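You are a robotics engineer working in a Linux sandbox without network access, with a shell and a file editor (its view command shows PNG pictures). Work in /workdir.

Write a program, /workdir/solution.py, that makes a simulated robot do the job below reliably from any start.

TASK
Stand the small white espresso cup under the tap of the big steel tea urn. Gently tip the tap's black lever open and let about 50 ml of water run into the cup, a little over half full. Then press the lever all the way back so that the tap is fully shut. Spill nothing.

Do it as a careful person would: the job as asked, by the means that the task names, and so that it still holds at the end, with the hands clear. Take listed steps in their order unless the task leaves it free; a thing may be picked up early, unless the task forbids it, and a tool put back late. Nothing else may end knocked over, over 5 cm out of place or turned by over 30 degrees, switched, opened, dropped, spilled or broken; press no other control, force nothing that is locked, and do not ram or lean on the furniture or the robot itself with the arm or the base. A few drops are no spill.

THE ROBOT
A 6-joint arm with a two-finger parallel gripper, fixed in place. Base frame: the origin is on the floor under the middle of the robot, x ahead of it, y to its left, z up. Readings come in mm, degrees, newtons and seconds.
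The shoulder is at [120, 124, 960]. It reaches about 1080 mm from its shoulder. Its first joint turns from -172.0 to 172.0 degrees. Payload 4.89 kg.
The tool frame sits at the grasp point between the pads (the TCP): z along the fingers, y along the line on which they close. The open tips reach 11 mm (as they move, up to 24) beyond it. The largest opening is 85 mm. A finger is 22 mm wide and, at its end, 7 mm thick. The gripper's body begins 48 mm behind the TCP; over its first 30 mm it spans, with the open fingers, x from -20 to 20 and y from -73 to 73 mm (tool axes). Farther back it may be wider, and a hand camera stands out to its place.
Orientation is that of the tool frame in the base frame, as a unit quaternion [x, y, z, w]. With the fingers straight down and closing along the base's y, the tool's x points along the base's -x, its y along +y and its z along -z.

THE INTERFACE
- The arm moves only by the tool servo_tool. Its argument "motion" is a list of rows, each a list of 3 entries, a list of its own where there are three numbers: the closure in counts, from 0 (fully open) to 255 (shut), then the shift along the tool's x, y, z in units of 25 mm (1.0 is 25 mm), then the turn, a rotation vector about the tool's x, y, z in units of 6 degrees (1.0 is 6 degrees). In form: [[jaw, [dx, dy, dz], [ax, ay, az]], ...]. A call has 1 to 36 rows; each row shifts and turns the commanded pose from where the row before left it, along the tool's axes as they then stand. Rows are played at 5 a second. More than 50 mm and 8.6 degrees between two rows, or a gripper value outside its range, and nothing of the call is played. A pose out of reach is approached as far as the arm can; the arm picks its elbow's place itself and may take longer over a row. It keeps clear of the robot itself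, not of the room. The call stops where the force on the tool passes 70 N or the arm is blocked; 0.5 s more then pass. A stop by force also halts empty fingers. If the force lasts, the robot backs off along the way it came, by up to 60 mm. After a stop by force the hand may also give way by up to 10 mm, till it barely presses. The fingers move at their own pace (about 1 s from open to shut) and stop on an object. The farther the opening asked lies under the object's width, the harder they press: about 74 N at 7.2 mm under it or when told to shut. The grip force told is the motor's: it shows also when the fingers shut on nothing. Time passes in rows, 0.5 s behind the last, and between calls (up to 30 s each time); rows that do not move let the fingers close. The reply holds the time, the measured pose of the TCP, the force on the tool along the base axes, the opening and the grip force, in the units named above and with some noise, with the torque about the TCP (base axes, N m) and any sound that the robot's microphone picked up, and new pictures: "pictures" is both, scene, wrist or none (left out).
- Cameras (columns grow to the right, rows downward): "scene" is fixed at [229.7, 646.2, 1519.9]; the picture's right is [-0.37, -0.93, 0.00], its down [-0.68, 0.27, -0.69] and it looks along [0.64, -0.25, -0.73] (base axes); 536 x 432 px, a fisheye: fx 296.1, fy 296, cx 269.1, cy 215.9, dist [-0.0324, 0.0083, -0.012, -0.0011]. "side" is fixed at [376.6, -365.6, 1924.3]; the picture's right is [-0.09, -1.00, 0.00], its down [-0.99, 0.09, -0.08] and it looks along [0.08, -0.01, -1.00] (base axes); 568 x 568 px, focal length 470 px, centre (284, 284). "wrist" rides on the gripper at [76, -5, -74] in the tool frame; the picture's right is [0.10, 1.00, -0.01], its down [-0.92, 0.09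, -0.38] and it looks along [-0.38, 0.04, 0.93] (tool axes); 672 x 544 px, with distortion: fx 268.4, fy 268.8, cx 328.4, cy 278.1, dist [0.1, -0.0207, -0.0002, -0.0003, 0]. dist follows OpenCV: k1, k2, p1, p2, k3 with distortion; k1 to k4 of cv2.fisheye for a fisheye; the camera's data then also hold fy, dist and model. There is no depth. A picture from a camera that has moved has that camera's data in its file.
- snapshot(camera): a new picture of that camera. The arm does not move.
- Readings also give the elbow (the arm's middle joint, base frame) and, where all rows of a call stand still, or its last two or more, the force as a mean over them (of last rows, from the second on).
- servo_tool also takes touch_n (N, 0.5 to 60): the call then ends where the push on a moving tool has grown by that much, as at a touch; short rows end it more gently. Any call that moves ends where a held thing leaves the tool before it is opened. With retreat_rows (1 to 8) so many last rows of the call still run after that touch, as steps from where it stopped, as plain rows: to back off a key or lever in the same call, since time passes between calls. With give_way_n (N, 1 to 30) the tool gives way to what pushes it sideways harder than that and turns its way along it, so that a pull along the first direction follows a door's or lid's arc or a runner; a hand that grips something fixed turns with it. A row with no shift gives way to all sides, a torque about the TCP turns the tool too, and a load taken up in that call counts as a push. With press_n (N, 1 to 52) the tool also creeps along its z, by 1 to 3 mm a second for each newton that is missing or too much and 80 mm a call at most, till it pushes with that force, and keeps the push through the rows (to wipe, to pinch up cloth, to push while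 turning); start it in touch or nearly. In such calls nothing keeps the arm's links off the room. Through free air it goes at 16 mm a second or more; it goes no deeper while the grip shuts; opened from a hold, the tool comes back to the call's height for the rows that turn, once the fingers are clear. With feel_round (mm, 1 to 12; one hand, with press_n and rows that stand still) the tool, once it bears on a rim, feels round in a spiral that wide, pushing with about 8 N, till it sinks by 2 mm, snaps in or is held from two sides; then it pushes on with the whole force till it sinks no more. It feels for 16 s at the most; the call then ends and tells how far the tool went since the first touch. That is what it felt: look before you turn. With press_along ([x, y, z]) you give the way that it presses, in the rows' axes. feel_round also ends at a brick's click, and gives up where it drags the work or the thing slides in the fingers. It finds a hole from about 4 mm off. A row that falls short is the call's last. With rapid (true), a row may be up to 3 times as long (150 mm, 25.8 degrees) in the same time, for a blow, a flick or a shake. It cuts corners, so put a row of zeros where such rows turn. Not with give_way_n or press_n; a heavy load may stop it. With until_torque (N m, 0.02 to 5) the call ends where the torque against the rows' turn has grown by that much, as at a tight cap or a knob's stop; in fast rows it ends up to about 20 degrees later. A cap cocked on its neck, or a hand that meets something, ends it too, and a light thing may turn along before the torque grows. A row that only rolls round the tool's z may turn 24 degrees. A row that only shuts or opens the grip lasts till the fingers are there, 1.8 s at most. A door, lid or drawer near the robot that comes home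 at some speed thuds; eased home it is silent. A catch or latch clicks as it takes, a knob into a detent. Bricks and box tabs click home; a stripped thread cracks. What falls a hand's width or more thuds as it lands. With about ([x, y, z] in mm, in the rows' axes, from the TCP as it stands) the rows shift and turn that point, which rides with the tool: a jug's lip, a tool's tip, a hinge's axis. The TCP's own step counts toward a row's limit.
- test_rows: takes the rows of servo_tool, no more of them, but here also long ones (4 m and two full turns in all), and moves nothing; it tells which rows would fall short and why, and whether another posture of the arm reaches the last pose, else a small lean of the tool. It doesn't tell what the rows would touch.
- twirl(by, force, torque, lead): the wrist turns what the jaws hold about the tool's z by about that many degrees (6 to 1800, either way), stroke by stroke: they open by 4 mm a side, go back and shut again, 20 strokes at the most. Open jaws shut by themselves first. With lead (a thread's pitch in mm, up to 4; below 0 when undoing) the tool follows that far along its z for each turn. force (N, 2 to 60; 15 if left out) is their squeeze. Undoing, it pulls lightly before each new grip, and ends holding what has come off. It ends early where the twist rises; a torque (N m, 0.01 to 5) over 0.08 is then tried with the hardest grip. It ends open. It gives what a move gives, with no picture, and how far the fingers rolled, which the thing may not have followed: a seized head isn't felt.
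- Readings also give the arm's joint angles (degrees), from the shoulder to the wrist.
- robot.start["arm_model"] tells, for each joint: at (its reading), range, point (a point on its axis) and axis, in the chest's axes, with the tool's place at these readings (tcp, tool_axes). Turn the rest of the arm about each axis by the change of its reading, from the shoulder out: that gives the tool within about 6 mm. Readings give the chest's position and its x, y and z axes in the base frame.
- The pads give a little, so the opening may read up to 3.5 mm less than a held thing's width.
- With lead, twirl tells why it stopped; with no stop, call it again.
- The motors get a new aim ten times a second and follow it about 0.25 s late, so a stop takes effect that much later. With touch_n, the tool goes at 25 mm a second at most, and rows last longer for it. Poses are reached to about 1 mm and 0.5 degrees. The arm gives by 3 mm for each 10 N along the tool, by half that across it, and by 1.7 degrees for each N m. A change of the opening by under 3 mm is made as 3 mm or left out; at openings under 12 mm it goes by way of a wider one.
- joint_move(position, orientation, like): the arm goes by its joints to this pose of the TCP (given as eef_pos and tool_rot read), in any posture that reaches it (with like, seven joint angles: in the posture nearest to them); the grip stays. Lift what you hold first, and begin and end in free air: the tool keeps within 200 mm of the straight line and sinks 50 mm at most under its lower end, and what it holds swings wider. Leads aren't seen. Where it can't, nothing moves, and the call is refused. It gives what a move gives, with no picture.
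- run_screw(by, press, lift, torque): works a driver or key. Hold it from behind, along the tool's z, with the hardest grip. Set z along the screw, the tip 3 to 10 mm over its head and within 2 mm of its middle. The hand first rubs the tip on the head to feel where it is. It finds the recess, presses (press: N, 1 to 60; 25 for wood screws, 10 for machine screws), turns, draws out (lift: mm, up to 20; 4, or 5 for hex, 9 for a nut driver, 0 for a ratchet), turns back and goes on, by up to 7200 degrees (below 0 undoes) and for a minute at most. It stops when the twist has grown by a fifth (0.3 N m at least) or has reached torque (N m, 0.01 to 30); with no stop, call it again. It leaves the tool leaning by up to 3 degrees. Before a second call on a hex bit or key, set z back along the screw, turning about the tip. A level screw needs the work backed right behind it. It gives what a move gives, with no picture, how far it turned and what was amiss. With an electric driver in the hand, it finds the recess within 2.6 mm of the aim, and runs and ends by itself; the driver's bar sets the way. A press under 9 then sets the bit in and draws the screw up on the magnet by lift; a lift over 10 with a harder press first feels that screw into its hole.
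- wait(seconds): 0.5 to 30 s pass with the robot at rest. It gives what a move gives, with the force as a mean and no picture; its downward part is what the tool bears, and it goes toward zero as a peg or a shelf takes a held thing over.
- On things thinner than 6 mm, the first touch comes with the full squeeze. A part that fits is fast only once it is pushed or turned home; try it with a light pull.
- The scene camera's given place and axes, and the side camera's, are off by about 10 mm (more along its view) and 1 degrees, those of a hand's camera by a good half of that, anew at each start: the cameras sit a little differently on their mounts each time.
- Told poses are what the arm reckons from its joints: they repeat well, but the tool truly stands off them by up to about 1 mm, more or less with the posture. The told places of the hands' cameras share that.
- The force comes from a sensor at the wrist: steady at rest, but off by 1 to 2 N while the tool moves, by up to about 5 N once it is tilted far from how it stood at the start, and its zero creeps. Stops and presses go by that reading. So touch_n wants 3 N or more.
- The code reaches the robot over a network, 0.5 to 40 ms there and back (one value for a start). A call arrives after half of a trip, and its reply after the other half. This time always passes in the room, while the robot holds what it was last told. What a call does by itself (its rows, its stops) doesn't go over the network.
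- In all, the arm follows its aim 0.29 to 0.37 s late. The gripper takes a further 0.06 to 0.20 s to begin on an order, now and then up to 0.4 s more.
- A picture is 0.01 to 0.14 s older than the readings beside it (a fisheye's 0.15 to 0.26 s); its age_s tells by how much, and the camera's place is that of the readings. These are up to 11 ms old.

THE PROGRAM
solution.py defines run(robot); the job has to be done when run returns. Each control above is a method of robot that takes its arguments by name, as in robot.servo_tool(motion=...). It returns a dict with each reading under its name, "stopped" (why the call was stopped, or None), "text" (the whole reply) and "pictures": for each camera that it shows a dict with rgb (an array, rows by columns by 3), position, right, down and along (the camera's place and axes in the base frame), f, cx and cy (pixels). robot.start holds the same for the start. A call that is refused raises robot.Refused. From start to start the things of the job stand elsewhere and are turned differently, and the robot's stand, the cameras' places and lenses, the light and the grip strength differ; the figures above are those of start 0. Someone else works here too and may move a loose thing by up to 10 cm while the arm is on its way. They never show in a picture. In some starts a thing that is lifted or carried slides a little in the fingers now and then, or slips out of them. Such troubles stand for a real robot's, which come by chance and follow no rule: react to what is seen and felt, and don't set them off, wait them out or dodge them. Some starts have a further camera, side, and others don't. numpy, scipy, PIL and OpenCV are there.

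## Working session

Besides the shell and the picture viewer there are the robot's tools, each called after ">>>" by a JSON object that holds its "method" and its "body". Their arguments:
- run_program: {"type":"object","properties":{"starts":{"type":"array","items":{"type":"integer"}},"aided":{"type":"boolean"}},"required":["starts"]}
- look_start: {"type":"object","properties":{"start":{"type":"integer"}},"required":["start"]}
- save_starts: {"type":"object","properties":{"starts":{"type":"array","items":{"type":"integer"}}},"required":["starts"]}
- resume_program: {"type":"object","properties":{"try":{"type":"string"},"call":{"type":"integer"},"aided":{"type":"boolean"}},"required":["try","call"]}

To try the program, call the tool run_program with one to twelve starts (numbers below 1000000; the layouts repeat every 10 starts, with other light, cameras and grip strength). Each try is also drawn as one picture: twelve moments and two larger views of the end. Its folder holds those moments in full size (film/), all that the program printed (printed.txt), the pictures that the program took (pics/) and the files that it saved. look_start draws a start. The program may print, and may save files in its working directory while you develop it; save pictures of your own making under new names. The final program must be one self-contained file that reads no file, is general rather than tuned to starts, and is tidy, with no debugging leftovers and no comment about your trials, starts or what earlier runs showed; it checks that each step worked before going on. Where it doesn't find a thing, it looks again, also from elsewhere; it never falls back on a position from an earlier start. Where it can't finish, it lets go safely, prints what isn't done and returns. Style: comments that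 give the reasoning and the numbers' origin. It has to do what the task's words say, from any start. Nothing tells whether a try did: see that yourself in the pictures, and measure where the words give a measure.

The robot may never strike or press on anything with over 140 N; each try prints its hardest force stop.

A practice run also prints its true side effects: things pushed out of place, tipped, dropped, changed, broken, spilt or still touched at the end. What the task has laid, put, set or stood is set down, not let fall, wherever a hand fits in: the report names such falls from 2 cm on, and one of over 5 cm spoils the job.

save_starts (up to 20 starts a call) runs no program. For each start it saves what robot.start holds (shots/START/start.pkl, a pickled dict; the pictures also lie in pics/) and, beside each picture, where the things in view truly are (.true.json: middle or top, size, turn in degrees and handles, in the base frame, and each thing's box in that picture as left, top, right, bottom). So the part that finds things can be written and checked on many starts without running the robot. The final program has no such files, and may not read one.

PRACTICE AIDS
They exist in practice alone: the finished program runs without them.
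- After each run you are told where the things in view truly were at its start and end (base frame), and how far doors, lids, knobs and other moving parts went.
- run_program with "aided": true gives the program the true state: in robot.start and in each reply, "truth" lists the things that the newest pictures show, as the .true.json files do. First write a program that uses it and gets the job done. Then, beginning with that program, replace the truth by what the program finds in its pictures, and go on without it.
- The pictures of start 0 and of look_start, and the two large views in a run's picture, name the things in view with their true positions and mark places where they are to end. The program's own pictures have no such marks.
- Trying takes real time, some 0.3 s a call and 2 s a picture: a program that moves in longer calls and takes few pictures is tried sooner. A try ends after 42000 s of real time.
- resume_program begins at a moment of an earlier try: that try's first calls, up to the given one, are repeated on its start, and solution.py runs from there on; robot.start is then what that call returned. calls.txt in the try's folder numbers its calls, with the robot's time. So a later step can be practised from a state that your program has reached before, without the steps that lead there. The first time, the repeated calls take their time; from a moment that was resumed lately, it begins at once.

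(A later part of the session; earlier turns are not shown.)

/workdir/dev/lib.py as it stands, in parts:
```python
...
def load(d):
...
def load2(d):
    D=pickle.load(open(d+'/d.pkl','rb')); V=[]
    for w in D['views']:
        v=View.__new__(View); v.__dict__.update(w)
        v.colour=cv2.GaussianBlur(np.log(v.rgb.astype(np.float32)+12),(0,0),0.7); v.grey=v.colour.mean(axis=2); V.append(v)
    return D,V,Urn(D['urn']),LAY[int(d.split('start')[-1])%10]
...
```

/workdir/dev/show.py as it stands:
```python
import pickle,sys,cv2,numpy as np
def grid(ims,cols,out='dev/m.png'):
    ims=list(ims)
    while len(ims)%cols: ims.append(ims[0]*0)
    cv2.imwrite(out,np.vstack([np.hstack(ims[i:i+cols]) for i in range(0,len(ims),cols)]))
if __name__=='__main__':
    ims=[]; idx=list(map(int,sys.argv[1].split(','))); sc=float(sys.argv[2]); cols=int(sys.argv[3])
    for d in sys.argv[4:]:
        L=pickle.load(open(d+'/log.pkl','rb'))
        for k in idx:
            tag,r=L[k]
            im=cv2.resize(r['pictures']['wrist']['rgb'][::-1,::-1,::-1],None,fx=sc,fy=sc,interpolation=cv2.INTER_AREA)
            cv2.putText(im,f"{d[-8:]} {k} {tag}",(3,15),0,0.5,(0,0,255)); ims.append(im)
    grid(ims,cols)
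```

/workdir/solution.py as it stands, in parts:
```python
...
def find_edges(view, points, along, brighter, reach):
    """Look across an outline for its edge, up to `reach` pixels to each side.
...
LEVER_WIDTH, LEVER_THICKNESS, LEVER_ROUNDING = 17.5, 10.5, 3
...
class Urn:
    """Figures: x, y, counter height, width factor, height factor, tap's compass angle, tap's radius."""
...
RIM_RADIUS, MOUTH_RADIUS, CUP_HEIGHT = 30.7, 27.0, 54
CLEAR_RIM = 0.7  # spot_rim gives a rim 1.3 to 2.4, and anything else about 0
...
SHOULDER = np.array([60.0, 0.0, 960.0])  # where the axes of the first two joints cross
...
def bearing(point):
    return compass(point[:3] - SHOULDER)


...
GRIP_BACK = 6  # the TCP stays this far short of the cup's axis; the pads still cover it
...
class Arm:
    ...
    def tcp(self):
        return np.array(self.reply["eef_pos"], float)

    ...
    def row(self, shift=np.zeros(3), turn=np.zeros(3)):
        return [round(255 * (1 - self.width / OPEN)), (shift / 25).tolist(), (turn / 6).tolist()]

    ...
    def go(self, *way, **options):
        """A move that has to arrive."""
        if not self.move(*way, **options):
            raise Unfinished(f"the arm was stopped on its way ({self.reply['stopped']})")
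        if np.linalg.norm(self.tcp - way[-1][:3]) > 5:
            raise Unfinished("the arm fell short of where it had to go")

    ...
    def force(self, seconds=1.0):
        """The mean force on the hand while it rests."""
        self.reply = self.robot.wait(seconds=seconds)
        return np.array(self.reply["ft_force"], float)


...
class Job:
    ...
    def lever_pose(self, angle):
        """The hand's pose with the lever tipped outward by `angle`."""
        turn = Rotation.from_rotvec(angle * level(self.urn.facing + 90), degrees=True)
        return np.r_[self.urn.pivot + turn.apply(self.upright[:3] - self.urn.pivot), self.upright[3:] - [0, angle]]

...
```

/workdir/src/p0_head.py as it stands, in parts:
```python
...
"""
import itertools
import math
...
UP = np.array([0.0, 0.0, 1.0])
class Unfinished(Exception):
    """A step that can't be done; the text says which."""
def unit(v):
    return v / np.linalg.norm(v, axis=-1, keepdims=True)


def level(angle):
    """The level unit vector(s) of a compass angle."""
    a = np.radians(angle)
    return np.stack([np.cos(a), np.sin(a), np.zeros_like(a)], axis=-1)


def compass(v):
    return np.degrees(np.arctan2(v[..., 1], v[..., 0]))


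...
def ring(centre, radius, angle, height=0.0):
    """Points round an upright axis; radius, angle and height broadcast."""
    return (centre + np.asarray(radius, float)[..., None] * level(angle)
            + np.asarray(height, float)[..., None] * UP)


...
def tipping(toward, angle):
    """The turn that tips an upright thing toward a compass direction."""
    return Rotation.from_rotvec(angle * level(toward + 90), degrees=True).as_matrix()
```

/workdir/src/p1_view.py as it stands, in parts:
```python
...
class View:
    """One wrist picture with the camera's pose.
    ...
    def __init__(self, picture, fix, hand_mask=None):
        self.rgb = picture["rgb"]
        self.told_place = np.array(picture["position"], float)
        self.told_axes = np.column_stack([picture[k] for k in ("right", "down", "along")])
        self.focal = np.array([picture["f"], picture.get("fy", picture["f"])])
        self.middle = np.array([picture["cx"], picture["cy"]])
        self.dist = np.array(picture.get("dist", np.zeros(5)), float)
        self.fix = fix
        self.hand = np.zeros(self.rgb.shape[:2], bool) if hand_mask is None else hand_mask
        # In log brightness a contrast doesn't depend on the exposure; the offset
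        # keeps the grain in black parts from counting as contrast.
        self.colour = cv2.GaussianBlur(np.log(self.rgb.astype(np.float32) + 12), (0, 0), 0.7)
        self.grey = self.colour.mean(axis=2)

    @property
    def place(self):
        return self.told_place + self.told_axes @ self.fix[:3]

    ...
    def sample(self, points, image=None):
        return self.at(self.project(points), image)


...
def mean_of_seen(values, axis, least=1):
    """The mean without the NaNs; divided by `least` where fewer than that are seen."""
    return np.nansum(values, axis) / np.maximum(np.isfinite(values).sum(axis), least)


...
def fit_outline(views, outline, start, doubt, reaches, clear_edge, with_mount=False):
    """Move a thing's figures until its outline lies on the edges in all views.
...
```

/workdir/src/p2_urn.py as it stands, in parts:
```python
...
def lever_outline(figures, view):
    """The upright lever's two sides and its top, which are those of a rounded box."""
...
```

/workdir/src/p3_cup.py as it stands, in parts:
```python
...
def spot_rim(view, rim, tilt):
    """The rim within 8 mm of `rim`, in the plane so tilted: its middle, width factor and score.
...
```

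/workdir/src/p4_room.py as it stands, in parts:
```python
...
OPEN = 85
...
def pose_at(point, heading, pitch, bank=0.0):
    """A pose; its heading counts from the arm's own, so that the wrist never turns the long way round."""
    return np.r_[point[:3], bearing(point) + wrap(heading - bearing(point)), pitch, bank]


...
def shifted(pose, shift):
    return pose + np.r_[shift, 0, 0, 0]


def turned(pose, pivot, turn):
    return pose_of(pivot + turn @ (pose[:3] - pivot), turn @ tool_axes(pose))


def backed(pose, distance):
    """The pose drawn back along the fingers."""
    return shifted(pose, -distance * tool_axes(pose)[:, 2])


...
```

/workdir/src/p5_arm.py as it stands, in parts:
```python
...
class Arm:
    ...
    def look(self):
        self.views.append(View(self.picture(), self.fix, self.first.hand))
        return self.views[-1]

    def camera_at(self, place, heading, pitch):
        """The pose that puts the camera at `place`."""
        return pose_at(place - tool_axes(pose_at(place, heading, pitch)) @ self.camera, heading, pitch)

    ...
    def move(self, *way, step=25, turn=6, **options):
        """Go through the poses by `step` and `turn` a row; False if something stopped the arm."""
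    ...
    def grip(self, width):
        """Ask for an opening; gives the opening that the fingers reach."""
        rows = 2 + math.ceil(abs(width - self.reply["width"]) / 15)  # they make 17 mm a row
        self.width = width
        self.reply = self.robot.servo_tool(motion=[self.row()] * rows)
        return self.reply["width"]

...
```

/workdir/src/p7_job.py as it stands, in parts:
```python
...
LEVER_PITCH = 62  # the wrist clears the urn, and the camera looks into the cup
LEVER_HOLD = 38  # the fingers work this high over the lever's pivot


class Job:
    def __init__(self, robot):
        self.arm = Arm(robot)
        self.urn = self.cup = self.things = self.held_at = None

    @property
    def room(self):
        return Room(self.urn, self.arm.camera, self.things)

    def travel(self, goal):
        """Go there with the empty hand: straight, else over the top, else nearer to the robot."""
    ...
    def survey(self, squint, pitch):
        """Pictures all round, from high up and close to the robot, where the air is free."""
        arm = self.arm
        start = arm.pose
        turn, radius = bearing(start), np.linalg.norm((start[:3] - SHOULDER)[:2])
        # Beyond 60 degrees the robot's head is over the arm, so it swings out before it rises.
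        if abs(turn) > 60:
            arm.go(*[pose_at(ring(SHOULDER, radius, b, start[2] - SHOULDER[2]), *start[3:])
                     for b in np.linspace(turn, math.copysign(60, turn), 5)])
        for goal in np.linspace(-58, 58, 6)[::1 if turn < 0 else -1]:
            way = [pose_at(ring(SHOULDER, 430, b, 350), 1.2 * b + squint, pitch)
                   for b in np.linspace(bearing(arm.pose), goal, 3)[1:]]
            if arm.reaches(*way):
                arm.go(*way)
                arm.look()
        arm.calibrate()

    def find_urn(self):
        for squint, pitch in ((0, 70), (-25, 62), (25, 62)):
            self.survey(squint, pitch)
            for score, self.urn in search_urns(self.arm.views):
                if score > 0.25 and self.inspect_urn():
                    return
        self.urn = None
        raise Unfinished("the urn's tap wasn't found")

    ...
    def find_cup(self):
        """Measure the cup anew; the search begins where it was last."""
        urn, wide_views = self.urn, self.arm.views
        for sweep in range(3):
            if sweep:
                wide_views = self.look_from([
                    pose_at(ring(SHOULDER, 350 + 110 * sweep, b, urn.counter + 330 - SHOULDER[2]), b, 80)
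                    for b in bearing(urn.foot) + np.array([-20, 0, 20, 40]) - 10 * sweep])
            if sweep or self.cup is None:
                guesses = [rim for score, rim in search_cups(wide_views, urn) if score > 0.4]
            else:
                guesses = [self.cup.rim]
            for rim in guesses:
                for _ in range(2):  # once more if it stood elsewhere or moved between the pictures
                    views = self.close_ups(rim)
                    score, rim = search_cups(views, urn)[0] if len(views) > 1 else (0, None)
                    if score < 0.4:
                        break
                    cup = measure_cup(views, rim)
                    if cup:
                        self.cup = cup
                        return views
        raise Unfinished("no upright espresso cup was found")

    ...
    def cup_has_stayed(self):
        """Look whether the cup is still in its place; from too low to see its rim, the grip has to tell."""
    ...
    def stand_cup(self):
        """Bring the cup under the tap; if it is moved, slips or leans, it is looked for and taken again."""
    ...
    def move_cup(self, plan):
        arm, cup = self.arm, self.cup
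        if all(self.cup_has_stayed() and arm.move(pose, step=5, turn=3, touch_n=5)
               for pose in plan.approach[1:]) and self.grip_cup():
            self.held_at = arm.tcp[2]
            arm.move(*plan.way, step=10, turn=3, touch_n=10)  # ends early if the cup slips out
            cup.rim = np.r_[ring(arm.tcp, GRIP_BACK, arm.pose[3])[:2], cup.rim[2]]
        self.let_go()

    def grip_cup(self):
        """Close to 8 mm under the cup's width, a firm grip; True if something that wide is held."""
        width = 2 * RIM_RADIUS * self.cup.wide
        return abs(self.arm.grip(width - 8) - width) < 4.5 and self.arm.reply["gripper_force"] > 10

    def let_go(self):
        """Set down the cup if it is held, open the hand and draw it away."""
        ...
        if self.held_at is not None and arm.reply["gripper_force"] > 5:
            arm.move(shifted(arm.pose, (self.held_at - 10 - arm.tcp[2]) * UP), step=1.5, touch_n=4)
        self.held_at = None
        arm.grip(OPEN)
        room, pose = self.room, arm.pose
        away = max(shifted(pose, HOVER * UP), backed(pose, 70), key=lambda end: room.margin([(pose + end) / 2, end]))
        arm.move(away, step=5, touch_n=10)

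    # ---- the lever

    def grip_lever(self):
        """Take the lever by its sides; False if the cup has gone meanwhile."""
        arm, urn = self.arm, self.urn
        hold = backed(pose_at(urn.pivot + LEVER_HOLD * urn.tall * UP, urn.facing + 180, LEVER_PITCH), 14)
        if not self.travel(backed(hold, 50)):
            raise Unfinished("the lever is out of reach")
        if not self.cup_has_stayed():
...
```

```bash
cd /workdir && cat > dev/e9.py <<'E'

import pickle
def run(robot):
    np.set_printoptions(precision=1,suppress=True)
    j=Job(robot); a=j.arm; D={'pour':[]}
    U={1:[482.916,-836.622,905.038,1.016,1.018,136.763,156.169],9:[461.668,-838.946,897.153,0.994,0.997,126.002,156.339]}
    j.urn=Urn(U[1 if a.reply['t']<135 else 9]); a.width=LEVER_WIDTH*j.urn.wide-4.5; j.upright=a.pose
    def pic(tag,n=1):
        a.reply=robot.servo_tool(motion=[a.row()]*n,pictures='wrist'); D['pour'].append((tag,a.reply))
    pic('ref')
    t0=a.reply['t']; a.go(j.lever_pose(8),turn=2)
    while a.reply['t']<t0+30: pic('pour',5 if POUR<50 else 36)
    while a.reply['t']<t0+POUR: a.force(min(20,max(.5,t0+POUR-a.reply['t'])))
    pic('pour')
    t1=a.reply['t']; a.go(j.lever_pose(-1),turn=4.6); D['t']=(t0,t1); print(t0,t1,[t['now'] for _,r in D['pour'] for t in r['truth'] if 'lever' in t['name']])
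    pic('end'); pickle.dump(D,open('p.pkl','wb'))
POUR=40
E
cat src/p*.py dev/e9.py > solution.py
```

```text
(no output)
```

>>> {"method": "resume_program", "body": {"try": "011_start1", "call": 91, "aided": true}}

```text
start 1: the program ran to its end; ended at 171 s after 24 calls; force stops 0; side effects: spilled 45 ml or g; tea urn tap is still touched; something was spilt; picture: runs/015_start1/film.png
truly, at the start (base frame, mm): espresso cup middle [403.0, -411.0, 933.0], turned -138.0 degrees; teapot lid middle [141.0, -644.0, 1036.0], turned 160.0 degrees; teapot middle [144.0, -645.0, 965.0], turned 160.0 degrees; tea bag middle [-97.0, -621.0, 913.0]; tea bag middle [-188.0, -611.0, 913.0]; tea bag middle [-106.0, -702.0, 913.0]; tea box middle [-151.0, -696.0, 925.0], turned 174.0 degrees; tea bag middle [-197.0, -691.0, 913.0]; teapot lid middle [156.0, -842.0, 1036.0], turned -122.0 degrees
truly, at the end (base frame, mm): espresso cup middle [346.0, -714.0, 933.0], turned 150.0 degrees; tea urn tap lever middle [367.0, -729.0, 1081.0], turned to -0.0 degrees (shut 0.0, open 60.0); tea urn heat dial middle [443.0, -717.0, 957.0], turned to 180.0 degrees (shut 180.0, open 0.0); tea urn middle [464.0, -819.0, 1104.0], turned -133.0 degrees; teapot lid middle [141.0, -644.0, 1036.0], turned 160.0 degrees; teapot lid middle [156.0, -842.0, 1036.0], turned -122.0 degrees; urn lid middle [483.0, -837.0, 1318.0], turned -133.0 degrees; teapot middle [144.0, -645.0, 965.0], turned 160.0 degrees; teapot middle [158.0, -839.0, 965.0], turned -122.0 degrees; saucer middle [729.0, -927.0, 971.0], turned 17.0 degrees; saucer middle [729.0, -927.0, 960.0], turned 17.0 degrees; saucer middle [729.0, -927.0, 949.0], turned 17.0 degrees
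truly, parts that move: tea urn tap lever turns from 0 (shut) to 60 (open) degrees: 0 at the start, 0 to 7.9 on the way, -0 at the end; tea urn heat dial turns from 180 (shut) to 0 (open) degrees: 180 at the start, 180 to 180 on the way, 180 at the end
127.5 168.9 [0.1, 7.9, 7.9, 7.8, 7.9, 7.9, 7.9, 7.9, 7.9, 7.9, 7.9, 7.9, 7.9, 7.9, 7.9, 7.9, 7.9, 7.9, 7.9]
```

```bash
cd /workdir && ls runs | tail -3
sed -i 's/^POUR=40/POUR=90/' dev/e9.py && cat src/p*.py dev/e9.py > solution.py && tail -1 solution.py
```

```text
013_start16
014_start2
015_start1
POUR=90
```

>>> {"method": "resume_program", "body": {"try": "011_start1", "call": 91, "aided": true}}

```text
start 1: the program ran to its end; ended at 221 s after 13 calls; force stops 0; side effects: spilled 228 ml or g; tea urn tap is still touched; something was spilt; picture: runs/016_start1/film.png
truly, at the start (base frame, mm): espresso cup middle [403.0, -411.0, 933.0], turned -138.0 degrees; teapot lid middle [141.0, -644.0, 1036.0], turned 160.0 degrees; teapot middle [144.0, -645.0, 965.0], turned 160.0 degrees; tea bag middle [-97.0, -621.0, 913.0]; tea bag middle [-188.0, -611.0, 913.0]; tea bag middle [-106.0, -702.0, 913.0]; tea box middle [-151.0, -696.0, 925.0], turned 174.0 degrees; tea bag middle [-197.0, -691.0, 913.0]; teapot lid middle [156.0, -842.0, 1036.0], turned -122.0 degrees
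truly, at the end (base frame, mm): espresso cup middle [346.0, -714.0, 933.0], turned 150.0 degrees; tea urn tap lever middle [367.0, -729.0, 1081.0], turned to -0.0 degrees (shut 0.0, open 60.0); tea urn heat dial middle [443.0, -717.0, 957.0], turned to 180.0 degrees (shut 180.0, open 0.0); tea urn middle [464.0, -819.0, 1104.0], turned -133.0 degrees; teapot lid middle [141.0, -644.0, 1036.0], turned 160.0 degrees; teapot lid middle [156.0, -842.0, 1036.0], turned -122.0 degrees; urn lid middle [483.0, -837.0, 1318.0], turned -133.0 degrees; teapot middle [144.0, -645.0, 965.0], turned 160.0 degrees; teapot middle [158.0, -839.0, 965.0], turned -122.0 degrees; saucer middle [729.0, -927.0, 971.0], turned 17.0 degrees; saucer middle [729.0, -927.0, 960.0], turned 17.0 degrees; saucer middle [729.0, -927.0, 949.0], turned 17.0 degrees
truly, parts that move: tea urn tap lever turns from 0 (shut) to 60 (open) degrees: 0.1 at the start, -0 to 8.2 on the way, -0 at the end; tea urn heat dial turns from 180 (shut) to 0 (open) degrees: 180 at the start, 180 to 180 on the way, 180 at the end
127.5 218.8 [0.1, 8.2, 8.2, 8.2, 8.2, 8.1]
```

```bash
cd /workdir; cat > dev/t15.py <<'E'
from lib import *
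D,V,u,T=load2('runs/011_start1'); cup=SimpleNamespace(**D['cup'])
D9,V9,u9,_=load2('runs/011_start9'); cup9=SimpleNamespace(**D9['cup'])
seqs=[(D,D['fix'],cup),(D9,D9['fix'],cup9)]+[(pickle.load(open(f'runs/{k}_start1/p.pkl','rb')),D['fix'],cup) for k in('015','016')]
def wall(v,cup):
    far=compass(cup.rim-v.place); A=far+np.arange(-90,91,2.); dep=np.arange(-3,56,0.25)[:,None]
    P=ring(cup.rim,cup.wide*(27-0.175*dep),A,-dep)
    k=(cup.rim[2]-P[...,2])/(v.place[2]-P[...,2]); Q=P+k[...,None]*(v.place-P); vis=np.linalg.norm((Q-cup.rim)[...,:2],axis=-1)<MOUTH_RADIUS*cup.wide-1
    return dep[:,0],np.stack([np.where(vis,v.sample(P,v.colour[...,c]),np.nan) for c in range(3)],-1)
if __name__=='__main__':
  ims=[]
  for S,fix,c in seqs:
    rows=[]
    for tag,r in S['pour']:
        v=View(r['pictures']['wrist'],fix); dep,w=wall(v,c)
        out=[]
        for f in (w.mean(2),w[...,0]-w[...,2],w[...,0]*2-w[...,2]):
            s=mean_of_seen(np.clip(f[:-12]-f[12:],-.3,.3),1,30); i=np.argmax(s); out+=[dep[i+6],round(s[i],3)]
        d=out[4]; r0=c.wide*27; r1=c.wide*(27-0.175*d); air=math.pi*d/3*(r0*r0+r0*r1+r1*r1)/1000
        t=r['t']-S['t'][0]; print(tag,round(t,1),np.array(out),round(air,1),'elev',round(math.degrees(math.asin(unit(v.place-c.rim)[2]))))
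        if tag=='pour' and d>5 and t<23: rows.append((t,air))
        a=np.nan_to_num(np.exp(w)-12)[...,::-1]; a*=250/a.max(); b=np.nan_to_num((w[...,0]-w[...,2]-np.nanmedian(w[:40,:,0]-w[:40,:,2]))*700+180)
        ims.append(cv2.resize(np.clip(np.vstack([a,np.dstack([b]*3)]),0,255).astype(np.uint8),(100,330)))
    print(np.polyfit(*np.transpose(rows),1))
  grid(ims,15)
E
timeout 400 python dev/t15.py
```

```text
ref 0.0 [ 5.25  0.05 51.    0.    6.    0.05] 14.1 elev 58
pour 3.6 [40.    0.07 40.75  0.06 40.5   0.17] 75.3 elev 53
pour 4.4 [38.    0.08 38.5   0.07 38.25  0.18] 72.3 elev 53
pour 5.3 [ 2.5   0.07 36.    0.06 36.    0.13] 69.1 elev 53
pour 6.2 [ 2.5   0.07 34.5   0.05 34.    0.12] 66.2 elev 53
pour 7.1 [20.    0.06 32.25  0.06 32.    0.11] 63.1 elev 53
pour 8.0 [ 2.5   0.06 30.5   0.06 30.25  0.12] 60.4 elev 53
pour 8.9 [20.5   0.06 28.5   0.06 28.    0.13] 56.8 elev 53
pour 9.8 [11.5   0.06 26.5   0.06 26.    0.14] 53.5 elev 53
pour 10.7 [23.5   0.07 24.75  0.06 24.    0.15] 50.0 elev 53
pour 11.5 [21.75  0.09 23.    0.06 22.25  0.17] 46.9 elev 53
pour 12.4 [20.75  0.1  21.5   0.06 21.    0.19] 44.7 elev 53
pour 13.3 [19.25  0.11 19.75  0.06 19.25  0.19] 41.4 elev 53
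end 17.0 [20.75  0.13 20.25  0.05 20.5   0.21] 43.8 elev 58
[-3.51 87.88]
ref 0.0 [43.75  0.06 43.25  0.   43.5   0.07] 75.7 elev 57
pour 3.3 [40.5   0.12 40.75  0.06 40.5   0.21] 72.0 elev 52
pour 4.2 [39.75  0.17 39.25  0.06 39.75  0.26] 71.0 elev 52
pour 5.0 [36.5   0.11 36.75  0.06 36.5   0.21] 66.7 elev 52
pour 5.8 [35.25  0.12 35.    0.07 35.    0.22] 64.6 elev 52
pour 6.6 [33.75  0.12 33.5   0.07 33.5   0.23] 62.5 elev 52
pour 7.4 [31.5   0.1  31.75  0.07 31.5   0.21] 59.6 elev 52
pour 8.2 [29.5   0.09 29.75  0.07 29.5   0.19] 56.6 elev 53
pour 9.0 [27.75  0.09 28.25  0.06 28.    0.19] 54.3 elev 53
pour 9.7 [26.5   0.1  26.75  0.06 26.5   0.2 ] 51.9 elev 53
pour 10.6 [24.75  0.1  25.25  0.07 25.    0.2 ] 49.5 elev 53
pour 11.3 [23.25  0.13 23.75  0.06 23.25  0.21] 46.5 elev 53
pour 12.2 [22.25  0.13 22.75  0.07 22.25  0.22] 44.8 elev 53
pour 13.0 [20.75  0.14 21.25  0.07 20.75  0.23] 42.2 elev 53
end 16.5 [22.75  0.15 22.25  0.06 22.75  0.23] 45.7 elev 57
[-3.17 83.  ]
ref 0.0 [ 5.5   0.06 50.    0.    6.    0.06] 14.1 elev 58
pour 3.6 [44.75  0.06 40.75  0.06 40.5   0.14] 75.3 elev 53
pour 5.3 [36.5   0.09 36.5   0.07 36.5   0.19] 69.8 elev 53
pour 7.0 [ 2.5   0.06 33.    0.06 32.75  0.15] 64.3 elev 53
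pour 8.7 [ 4.    0.05 29.25  0.06 28.75  0.13] 58.0 elev 53
pour 10.3 [ 5.    0.06 25.5   0.06 25.25  0.14] 52.2 elev 53
pour 12.0 [22.    0.09 23.    0.07 22.25  0.18] 46.9 elev 53
pour 13.7 [19.    0.1  19.5   0.06 19.    0.19] 41.0 elev 53
pour 15.4 [16.    0.12 16.5   0.07 16.    0.21] 35.2 elev 53
pour 17.1 [13.25  0.13 13.5   0.07 13.25  0.22] 29.7 elev 53
pour 18.8 [10.5   0.16 11.    0.08 10.25  0.25] 23.4 elev 53
pour 20.4 [8.   0.17 8.5  0.08 8.25 0.26] 19.1 elev 53
pour 22.1 [5.75 0.2  6.   0.08 5.5  0.28] 13.0 elev 53
pour 23.8 [3.   0.23 3.25 0.09 3.   0.29] 7.2 elev 53
pour 25.5 [2.5  0.11 2.5  0.06 2.5  0.2 ] 6.0 elev 53
pour 27.2 [13.25  0.04 48.    0.01 34.    0.04] 66.2 elev 53
pour 28.9 [13.5   0.05 48.5   0.01 54.25  0.04] 91.5 elev 53
pour 30.6 [12.25  0.04 26.5   0.01 54.25  0.04] 91.5 elev 53
pour 41.4 [14.    0.05 24.25  0.01 54.25  0.05] 91.5 elev 53
end 43.5 [ 8.25  0.04 50.25  0.01 14.75  0.04] 32.7 elev 58
[-3.38 87.51]
ref 0.0 [5.75 0.06 7.25 0.   6.5  0.06] 15.2 elev 58
pour 9.8 [26.25  0.09 26.25  0.06 26.25  0.18] 53.9 elev 53
pour 17.7 [11.    0.15 11.5   0.08 10.75  0.25] 24.5 elev 53
pour 25.6 [34.    0.04 52.75  0.01 33.75  0.05] 65.8 elev 53
pour 33.4 [12.    0.05 51.75  0.01 13.    0.05] 29.2 elev 53
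pour 91.3 [11.75  0.04 50.5   0.01 54.25  0.05] 91.5 elev 53
end 93.5 [ 8.75  0.04 50.    0.01 14.75  0.03] 32.7 elev 58
[-3.72 90.35]
```

View /workdir/dev/m.png

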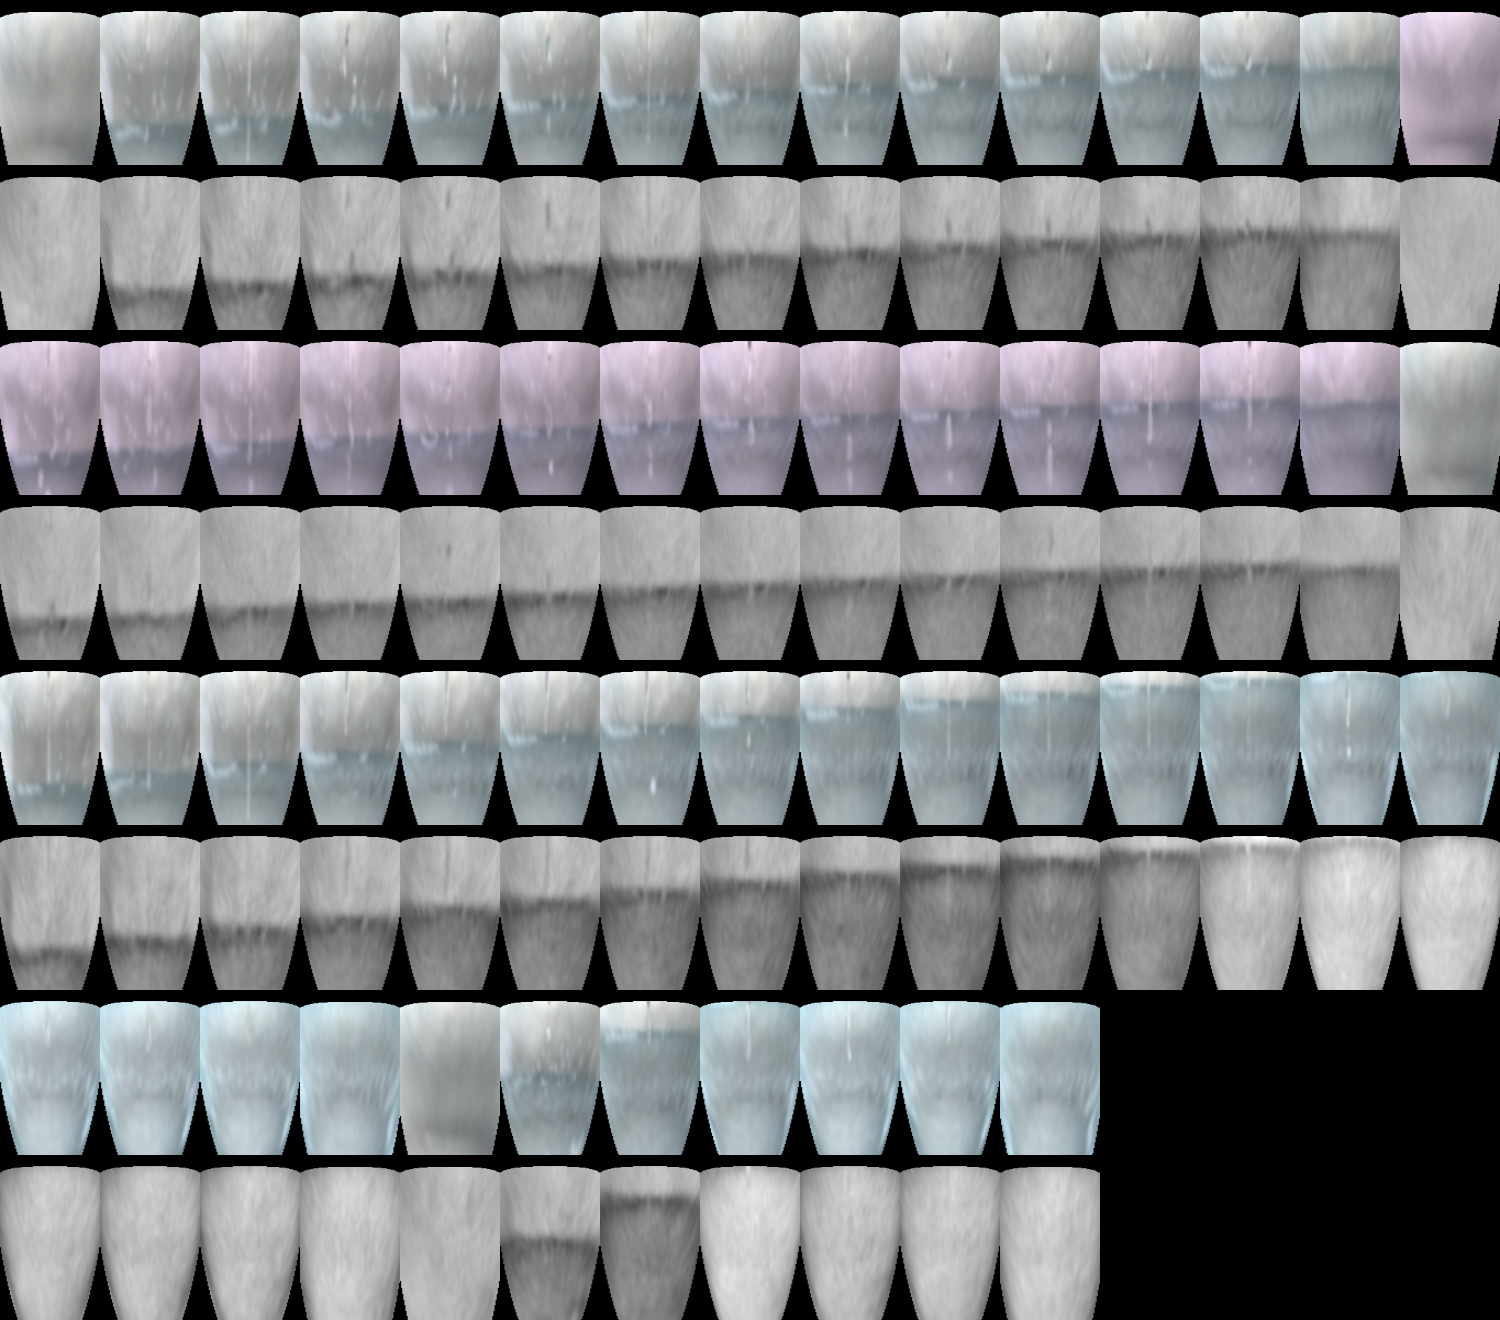

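```bash
cd /workdir
cat > src/p6_water.py <<'E'


# ---------------------------------------------------------------- the water

CUP_FLOOR = 4.5  # the bottom's thickness; the cone above it holds about 86 ml
WATER_TINT = 0.06  # by this much, in log brightness, water is less red than blue against the dry wall


def water_in(view, cup, counter):
    """The ml in the cup, from the water's edge on its far wall; None if the cup isn't in its place."""
    rim, _, score = spot_rim(view, cup.rim, np.eye(3))
    if score < CLEAR_RIM:
        return None
    step, span, inside = 0.25, 12, rim[2] - counter - CUP_FLOOR
    heights = np.arange(0, inside - 1, step)[:, None]
    radii = cup.wide * np.interp(heights, [0, inside], [BOTTOM_RADIUS, MOUTH_RADIUS])
    beside_stream = compass(rim - view.place) + np.r_[-50:-9:2, 10:51:2]
    redness = mean_of_seen(view.sample(ring(rim, radii, beside_stream, heights - inside), view.redness), 1)
    rises = redness[span:] - redness[:-span]
    if rises.max() < 0.4 * WATER_TINT:
        return 0.0
    return math.pi * np.sum(radii[:np.argmax(rises) + span // 2] ** 2) * step / 1000
E
python - <<'E'
s=open('src/p1_view.py').read()
s=s.replace('''        self.colour = cv2.GaussianBlur(np.log(self.rgb.astype(np.float32) + 12), (0, 0), 0.7)
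        self.grey = self.colour.mean(axis=2)
''','''        colour = cv2.GaussianBlur(np.log(self.rgb.astype(np.float32) + 12), (0, 0), 0.7)
        self.grey, self.redness = colour.mean(axis=2), colour[..., 0] - colour[..., 2]
''')
open('src/p1_view.py','w').write(s)

s=open('dev/lib.py').read()
s=s.replace("v.grey=v.colour.mean(axis=2); V.append(v)","v.grey=v.colour.mean(axis=2); v.redness=v.colour[...,0]-v.colour[...,2]; v.colour=None; V.append(v)")
open('dev/lib.py','w').write(s)

s=open('src/p5_arm.py').read()
s=s.replace('''    def camera_at(''','''    def watch(self):
        """A view that isn't kept, and its time."""
        self.reply = self.robot.servo_tool(motion=[self.row()], pictures="wrist")
        return View(self.reply["pictures"]["wrist"], self.fix), self.reply["t"]

    def camera_at(''')
open('src/p5_arm.py','w').write(s)

s=open('src/p7_job.py').read()
s=s.replace('''LEVER_HOLD = 38  # the fingers work this high over the lever's pivot
''','''LEVER_HOLD = 38  # the fingers work this high over the lever's pivot
WANTED, NEAR_ENOUGH = 50, 4  # ml
TAP_BEGINS, TAP_GAIN = 3, 0.7  # water runs from about this angle on, by about so many ml/s for each degree
GENTLE = 7  # gives a thin stream that doesn't splash out, and some 2 ml between two pictures
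''')
s=s.replace("self.urn = self.cup = self.things = self.held_at = None\n",'''self.urn = self.cup = self.things = None
        self.held_at = None  # while the cup is held: the hand's height when it took it
        self.upright = self.unloaded = None  # while the lever is held: the hand's pose and force reading at first
''')
s=s[:s.index("    # ---- the lever")]+'''    # ---- the tap

    def hold_pose(self):
        """The pose for the lever; nearly shut, the pads lie 14 mm ahead of the TCP."""
        urn = self.urn
        return backed(pose_at(urn.pivot + LEVER_HOLD * urn.tall * UP, urn.facing + 180, LEVER_PITCH), 14)

    def grip_lever(self):
        """Take the lever by its sides, so that it can be eased open and shut again at once."""
        arm, urn, hold = self.arm, self.urn, self.hold_pose()
        if not self.travel(backed(hold, 50)):
            raise Unfinished("the lever is out of reach")
        if fit_outline([arm.look()], urn_outline, urn.figures, [0.5, 0.5, 0.5, 0.003, 0.003, 0.2, 0.5], (3,), 0.05)[1] < 0.3:
            raise Unfinished("the urn isn't where it was")
        arm.grip(40)
        arm.go(hold, step=5, touch_n=6)
        self.unloaded = arm.force()
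        width = LEVER_WIDTH * urn.wide
        if abs(arm.grip(width - 4.5) - width) > 3.5 or arm.reply["gripper_force"] < 5:
            raise Unfinished("the fingers didn't get hold of the lever")
        # A millimetre to the side pushes the urn with 3 to 4 N, so the hand yields.
        across = level(urn.facing + 90)
        for _ in range(4):
            push = (arm.force() - self.unloaded) @ across
            if abs(push) < 1:
                break
            arm.go(shifted(arm.pose, np.clip(push / 4, -2, 2) * across))
        self.upright = arm.pose

    def tip_lever(self, by):
        """Turn the held lever outward about its pivot, counting from the last aim so that a press builds up."""
        start = self.arm.pose
        self.arm.move(turned(start, self.urn.pivot, tipping(self.urn.facing, by)), turn=2 if by > 0 else 4)
        self.tipped += by

    def water(self):
        """The ml in the cup, and the time."""
        view, time = self.arm.watch()
        water = water_in(view, self.cup, self.urn.counter)
        if water is None:
            raise Unfinished("the cup didn't stay under the tap")
        return water, time

    def pour(self):
        """Let water run until the level says that it is enough.

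        While it runs, the level reads about as much too high as still comes during the shutting.
        """
        water, time = self.water()
        due, then = water, (water, time)
        self.tip_lever(GENTLE)
        # The tap's usual flow only guards against filling the cup blindly.
        while water < WANTED and due < water + 45:
            seen, now = self.water()
            water, due, time = max(water, seen), due + (now - time) * TAP_GAIN * (self.tipped - TAP_BEGINS), now
            if time > then[1] + 5:
                if water < then[0] + 5 and self.tipped < 20:  # a stiff lever lags behind the hand
                    self.tip_lever(1.5)
                if water > then[0] + 2:
                    due = water
                then = (water, time)

    def shut_tap(self):
        """Turn the lever back, and press until its stop is felt; True if it is."""
        arm = self.arm
        self.tip_lever(-self.tipped)
        sliding = max(0, (arm.force() - self.unloaded) @ self.urn.out)
        for _ in range(8):
            self.tip_lever(-1)
            if (arm.force(0.5) - self.unloaded) @ self.urn.out > sliding + 5:
                return True
        return False

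    def leave_tap(self):
        """Let go of the lever while still pressing it home, and draw the hand back."""
        arm = self.arm
        self.upright = None
        arm.grip(40)
        arm.move(backed(arm.pose, 50), step=10)
        arm.grip(OPEN)
'''
open('src/p7_job.py','w').write(s)
E
```

```text
(no output)
```

```bash
cd /workdir && python - <<'E'
s=open('src/p7_job.py').read()
s=s.replace('''        self.held_at = None  # while the cup is held: the hand's height when it took it
        self.upright = self.unloaded = None  # while the lever is held: the hand's pose and force reading at first
''','''        self.held_at = None  # while the cup is held: the hand's height when it took it
        self.unloaded = None  # the force reading just before the lever is gripped
        self.tipped = 0.0  # how far the hand has been told to tip the lever
        self.unseen = 0.0  # the ml that the tap should have given since the level last rose
''')
s=s[:s.index("    # ---- the tap")]+'''    # ---- the tap

    def draw_water(self):
        """Fill the cup and shut the tap; gives the ml once the level stands still with the hand off the lever."""
        for _ in range(3):
            pressed_home = self.work_tap()
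            before = self.water()[0]
            self.arm.force(seconds=6)
            water = self.water()[0]
            if pressed_home and water < before + 2.5:
                if abs(water - WANTED) > 2 * NEAR_ENOUGH:
                    raise Unfinished(f"the tap is shut, but the cup's level reads {water:.0f} ml")
                return water
        raise Unfinished("the tap couldn't be pressed fully shut")

    def work_tap(self):
        """Pour what is missing; whatever happens, the lever is turned back. True if its stop was felt."""
        arm, urn = self.arm, self.urn
        # Nearly shut, the pads lie 14 mm ahead of the TCP.
        hold = backed(pose_at(urn.pivot + LEVER_HOLD * urn.tall * UP, urn.facing + 180, LEVER_PITCH), 14)
        if not self.travel(backed(hold, 50)):
            raise Unfinished("the lever is out of reach")
        if not lever_is_there(arm.look(), urn):
            raise Unfinished("the lever isn't where it was")
        try:
            self.grip_lever(hold)
            try:
                for _ in range(3):  # tops up if the level settles too low
                    self.pour()
            finally:
                pressed_home = self.press_shut()
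        finally:
            arm.grip(40)
            arm.move(backed(hold, 50), step=10)
            arm.grip(OPEN)
        return pressed_home

    def grip_lever(self, hold):
        """Take the lever by its sides, so that it can be eased open and turned back at once."""
        arm, width = self.arm, LEVER_WIDTH * self.urn.wide
        arm.grip(40)
        arm.go(hold, step=5, touch_n=6)
        self.unloaded, self.tipped = arm.force(), 0.0
        if abs(arm.grip(width - 4.5) - width) > 3.5 or arm.reply["gripper_force"] < 5:
            raise Unfinished("the fingers didn't get hold of the lever")
        # A millimetre to the side pushes the urn with 3 to 4 N, so the hand yields.
        across = level(self.urn.facing + 90)
        for _ in range(4):
            push = (arm.force() - self.unloaded) @ across
            if abs(push) < 1:
                break
            arm.go(shifted(arm.pose, np.clip(push / 4, -2, 2) * across))

    def tip_lever(self, angle):
        """Turn the held lever about its pivot: slowly outward, faster back."""
        by, self.tipped = angle - self.tipped, angle
        self.arm.move(turned(self.arm.pose, self.urn.pivot, tipping(self.urn.facing, by)), turn=1.5 if by > 0 else 4)

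    def water(self):
        """The ml in the cup, and the time."""
        view, time = self.arm.watch()
        water = water_in(view, self.cup, self.urn.counter)
        if water is None:
            raise Unfinished("the cup didn't stay under the tap")
        return water, time

    def pour(self):
        """If water is missing, let it run until the level says that it is enough.

        Running water reads about as much too high as still comes while the lever goes
        back. The tap's usual flow only guards against filling the cup blindly.
        """
        water, time = lately = self.water()
        if water + self.unseen > WANTED - NEAR_ENOUGH:
            return
        self.tip_lever(GENTLE)
        while water + self.unseen < WANTED:
            seen, now = self.water()
            self.unseen = 0 if seen > water else self.unseen + (now - time) * TAP_GAIN * (self.tipped - TAP_BEGINS)
            water, time = max(water, seen), now
            if time > lately[1] + 4:
                if water < lately[0] + 5:  # a mere dribble
                    self.tip_lever(self.tipped + 1.5)
                lately = water, time
        self.tip_lever(-0.5)

    def press_shut(self):
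        """Turn the lever back, and on until it resists by 5 N more than its friction; True if it does."""
        def resistance(angle):
            self.tip_lever(angle)
            return (self.arm.force() - self.unloaded) @ self.urn.out

        friction = max(resistance(-0.5), 0)
        return any(resistance(-angle) > friction + 5 for angle in range(2, 10))

    def stand_clear(self):
        """Bring the hand back up, near to the robot."""
        if self.urn:
            self.travel(lookout(np.clip(bearing(self.arm.pose), -58, 58)))


def run(robot):
    job = Job(robot)
    for _ in range(3):  # after a trouble, everything is looked at anew
        undone = "standing the cup under the tap and drawing the water"
        try:
            job.find_urn()
            job.stand_cup()
            undone = "drawing 50 ml of water"
            outcome = f"Done: the cup holds about {job.draw_water():.0f} ml, and the tap is shut."
            undone = None
        except (Unfinished, robot.Refused) as trouble:
            outcome = f"Not done: {undone}; {trouble}."
        with contextlib.suppress(Unfinished, robot.Refused):
            job.stand_clear()
        if not undone:
            break
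    print(outcome)
'''
s=s.replace('''class Job:
''','''def lookout(turn, squint=0, pitch=70):
    """A pose at that bearing, high up and close to the robot, where the air is free."""
    return pose_at(ring(SHOULDER, 430, turn, 350), 1.2 * turn + squint, pitch)


class Job:
''')
s=s.replace('''"""Pictures all round, from high up and close to the robot, where the air is free."""''','''"""Pictures all round."""''')
s=s.replace('''            way = [pose_at(ring(SHOULDER, 430, b, 350), 1.2 * b + squint, pitch)
                   for b in np.linspace(bearing(arm.pose), goal, 3)[1:]]
''','''            way = [lookout(b, squint, pitch) for b in np.linspace(bearing(arm.pose), goal, 3)[1:]]
''')
s=s.replace('''    def find_urn(self):
''','''    def find_urn(self):
        self.arm.views, self.cup, self.things = [], None, None
''')
s=s.replace('''        if all(self.cup_has_stayed() and arm.move(pose, step=5, turn=3, touch_n=5)
               for pose in plan.approach[1:]) and self.grip_cup():
            self.held_at = arm.tcp[2]
            arm.move(*plan.way, step=10, turn=3, touch_n=10)  # ends early if the cup slips out
            cup.rim = np.r_[ring(arm.tcp, GRIP_BACK, arm.pose[3])[:2], cup.rim[2]]
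        self.let_go()
''','''        try:
            if all(self.cup_has_stayed() and arm.move(pose, step=5, turn=3, touch_n=5)
                   for pose in plan.approach[1:]) and self.grip_cup():
                self.held_at = arm.tcp[2]
                arm.move(*plan.way, step=10, turn=3, touch_n=10)  # ends early if the cup slips out
                cup.rim = np.r_[ring(arm.tcp, GRIP_BACK, arm.pose[3])[:2], cup.rim[2]]
        finally:
            self.let_go()
''')
s=s.replace("no upright espresso cup was found","the espresso cup wasn't found")
open('src/p7_job.py','w').write(s)
s=open('src/p0_head.py').read().replace("import itertools","import contextlib\nimport itertools"); open('src/p0_head.py','w').write(s)
s=open('src/p2_urn.py').read()+'''

def lever_is_there(view, urn):
    """Whether a close view shows the lever's edges within a few mm of where they should be."""
    steepness = find_edges(view, *lever_outline(urn.figures, view), 8)[2]
    return np.mean(~(steepness < 0.03)) > 0.5
'''
open('src/p2_urn.py','w').write(s)
E
cat > dev/tail.py <<'E'

# ---- dev tail
import pickle,traceback
np.set_printoptions(precision=1,suppress=True,linewidth=200)
LOG=open('log.txt','w'); JOB=[]; POURS=[]
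def log(*a): print(*a,file=LOG); LOG.flush()
def _fmt(r):
    if isinstance(r,SimpleNamespace) and hasattr(r,'way'): return f"plan m {r.margin:.1f} c {r.cost:.1f} handle {r.handle} appr {r.approach[0]} way {[p for p in r.way]}"
    if isinstance(r,list): return f'[{len(r)}]'
    if isinstance(r,tuple): return str(np.array(r))
    return str(r)
def _wrap(cls,name):
    f=getattr(cls,name)
    def g(self,*a,**k):
        if cls is Job and not JOB: JOB.append(self)
        try: r=f(self,*a,**k)
        except BaseException as e: log(name,'RAISED',repr(e)); raise
        j=JOB[0]; x=''
        if name=='find_cup': x=f"{j.cup.rim} w {j.cup.wide:.2f} h {j.cup.handle} lean {j.cup.lean} s {j.cup.score:.2f} off {np.linalg.norm((j.cup.rim-j.urn.under_tap)[:2]):.1f}"
        if name=='find_urn': x=f"{j.urn.pivot} {j.urn.figures[2]:.1f} {j.urn.wide:.3f} {j.urn.tall:.3f}"
        log(f"== {j.arm.reply['t']} v{len(j.arm.views)}",name,_fmt(r),x); return r
    setattr(cls,name,g)
for n in 'find_urn inspect_urn find_cup cup_has_stayed begin_plan grip_cup let_go work_tap water press_shut stand_cup draw_water stand_clear'.split(): _wrap(Job,n)
class Spy:
    def __init__(s,robot): s.r=robot; s.start=robot.start; s.Refused=robot.Refused; s.n=0; s.aided='truth' in robot.start
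    def __getattr__(s,name):
        def f(**k):
            s.n+=1; j=JOB and JOB[0]; mine='pictures' in k
            if s.aided and name=='servo_tool' and j and j.things is not None and ('touch_n' in k or j.arm.width!=OPEN) and j.unloaded is None: k.setdefault('pictures','wrist')
            r=getattr(s.r,name)(**k)
            if mine: POURS.append(r)
            c=[(t['centre'],t['yaw'],t['tilt'],t['foot_top_z']) for t in r.get('truth',[]) if t['name']=='espresso cup']+[t['now'] for t in r.get('truth',[]) if 'lever' in t['name']]
            if name in('servo_tool','wait'):
                log(s.n,r['t'],len(k.get('motion',[])),(r['stopped'] or '')[:90],r['eef_pos'],r['ft_force'],r['width'],r['gripper_force'],c if 'pictures' in k else '',*[l for l in r['text'].split('\n') if 'sound' in l or 'heard' in l])
            elif name=='snapshot': log(s.n,'snap',c)
            elif 'fall short' in r['text'] and 'would fall' in r['text']: log(s.n,'test',r['text'][:200].replace('\n',' '))
            return r
        return f
_run=run
def run(robot):
    try: _run(Spy(robot))
    except Exception: log(traceback.format_exc()); raise
    finally:
        j=JOB[0]; a=j.arm
        for v in a.views: v.redness=v.grey=None
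        pickle.dump(dict(fix=a.fix,urn=j.urn and j.urn.figures,cup=j.cup and vars(j.cup),views=[vars(v) for v in a.views],pour=[('pour',r) for r in POURS],camera=a.camera),open('d.pkl','wb'))
E
cat src/p*.py dev/tail.py > solution.py; cat > dev/t16.py <<'E'
from lib import *
for d in ('runs/011_start1','runs/011_start9'):
    D,V,u,T=load2(d); cup=SimpleNamespace(**D['cup']); t0=time.time()
    print([round(water_in(View(r['pictures']['wrist'],D['fix']),cup,u.counter),1) for _,r in D['pour']],time.time()-t0)
    print([water_in(v,cup,u.counter) for v in V[-4:]])
    print(find_edges(V[-4],*lever_outline(u.figures,V[-4]),8)[2],lever_is_there(V[-4],u),[lever_is_there(V[-4],Urn(u.figures+[*s,0,0,0,0,0])) for s in ((10,0),(0,10),(-10,10),(30,-30),(50,50))])
E
timeout 100 python dev/t16.py; df -h /workdir | tail -1
```

```text
[0.0, np.float64(13.6), np.float64(16.6), np.float64(20.5), np.float64(22.7), np.float64(25.7), np.float64(28.8), np.float64(32.1), np.float64(35.0), np.float64(38.4), np.float64(41.4), np.float64(44.1), np.float64(46.9), np.float64(45.5)] 1.5566632747650146
[0.0, np.float64(46.42454697513205), np.float64(45.96258031940337), np.float64(46.88821082686823)]
[0.33 0.27 0.19 0.17 0.47 0.39 0.37 0.4  0.39 0.36 0.38 0.4  0.37 0.36 0.38 0.36 0.3  0.33 0.31 0.31 0.31 0.33 0.36 0.34 0.35 0.35 0.36 0.36] True [np.False_, np.False_, np.True_, np.True_, np.False_]
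[0.0, np.float64(12.0), np.float64(13.6), np.float64(16.9), np.float64(19.0), np.float64(21.5), np.float64(24.0), np.float64(26.2), np.float64(28.5), np.float64(30.8), np.float64(33.2), np.float64(35.7), np.float64(37.4), np.float64(39.9), np.float64(39.1)] 1.7152187824249268
[0.0, np.float64(39.067069647668056), np.float64(38.21538153494752), np.float64(38.21538153494752)]
[0.3  0.2  0.11 0.13 0.38 0.32 0.36 0.35 0.32 0.35 0.35 0.33 0.32 0.32 0.32 0.3  0.27 0.27 0.29 0.29 0.29 0.3  0.31 0.3  0.32 0.31 0.32 0.34] True [np.False_, np.False_, np.True_, np.False_, np.False_]
/dev/vda        252G  2.7G   79G   4% /
```

```bash
cd /workdir && sed -i 's/return np.mean(~(steepness < 0.03)) > 0.5/return np.mean(steepness < 0.06) < 0.3/' src/p2_urn.py && cat src/p*.py dev/tail.py > solution.py
```

```text
(no output)
```

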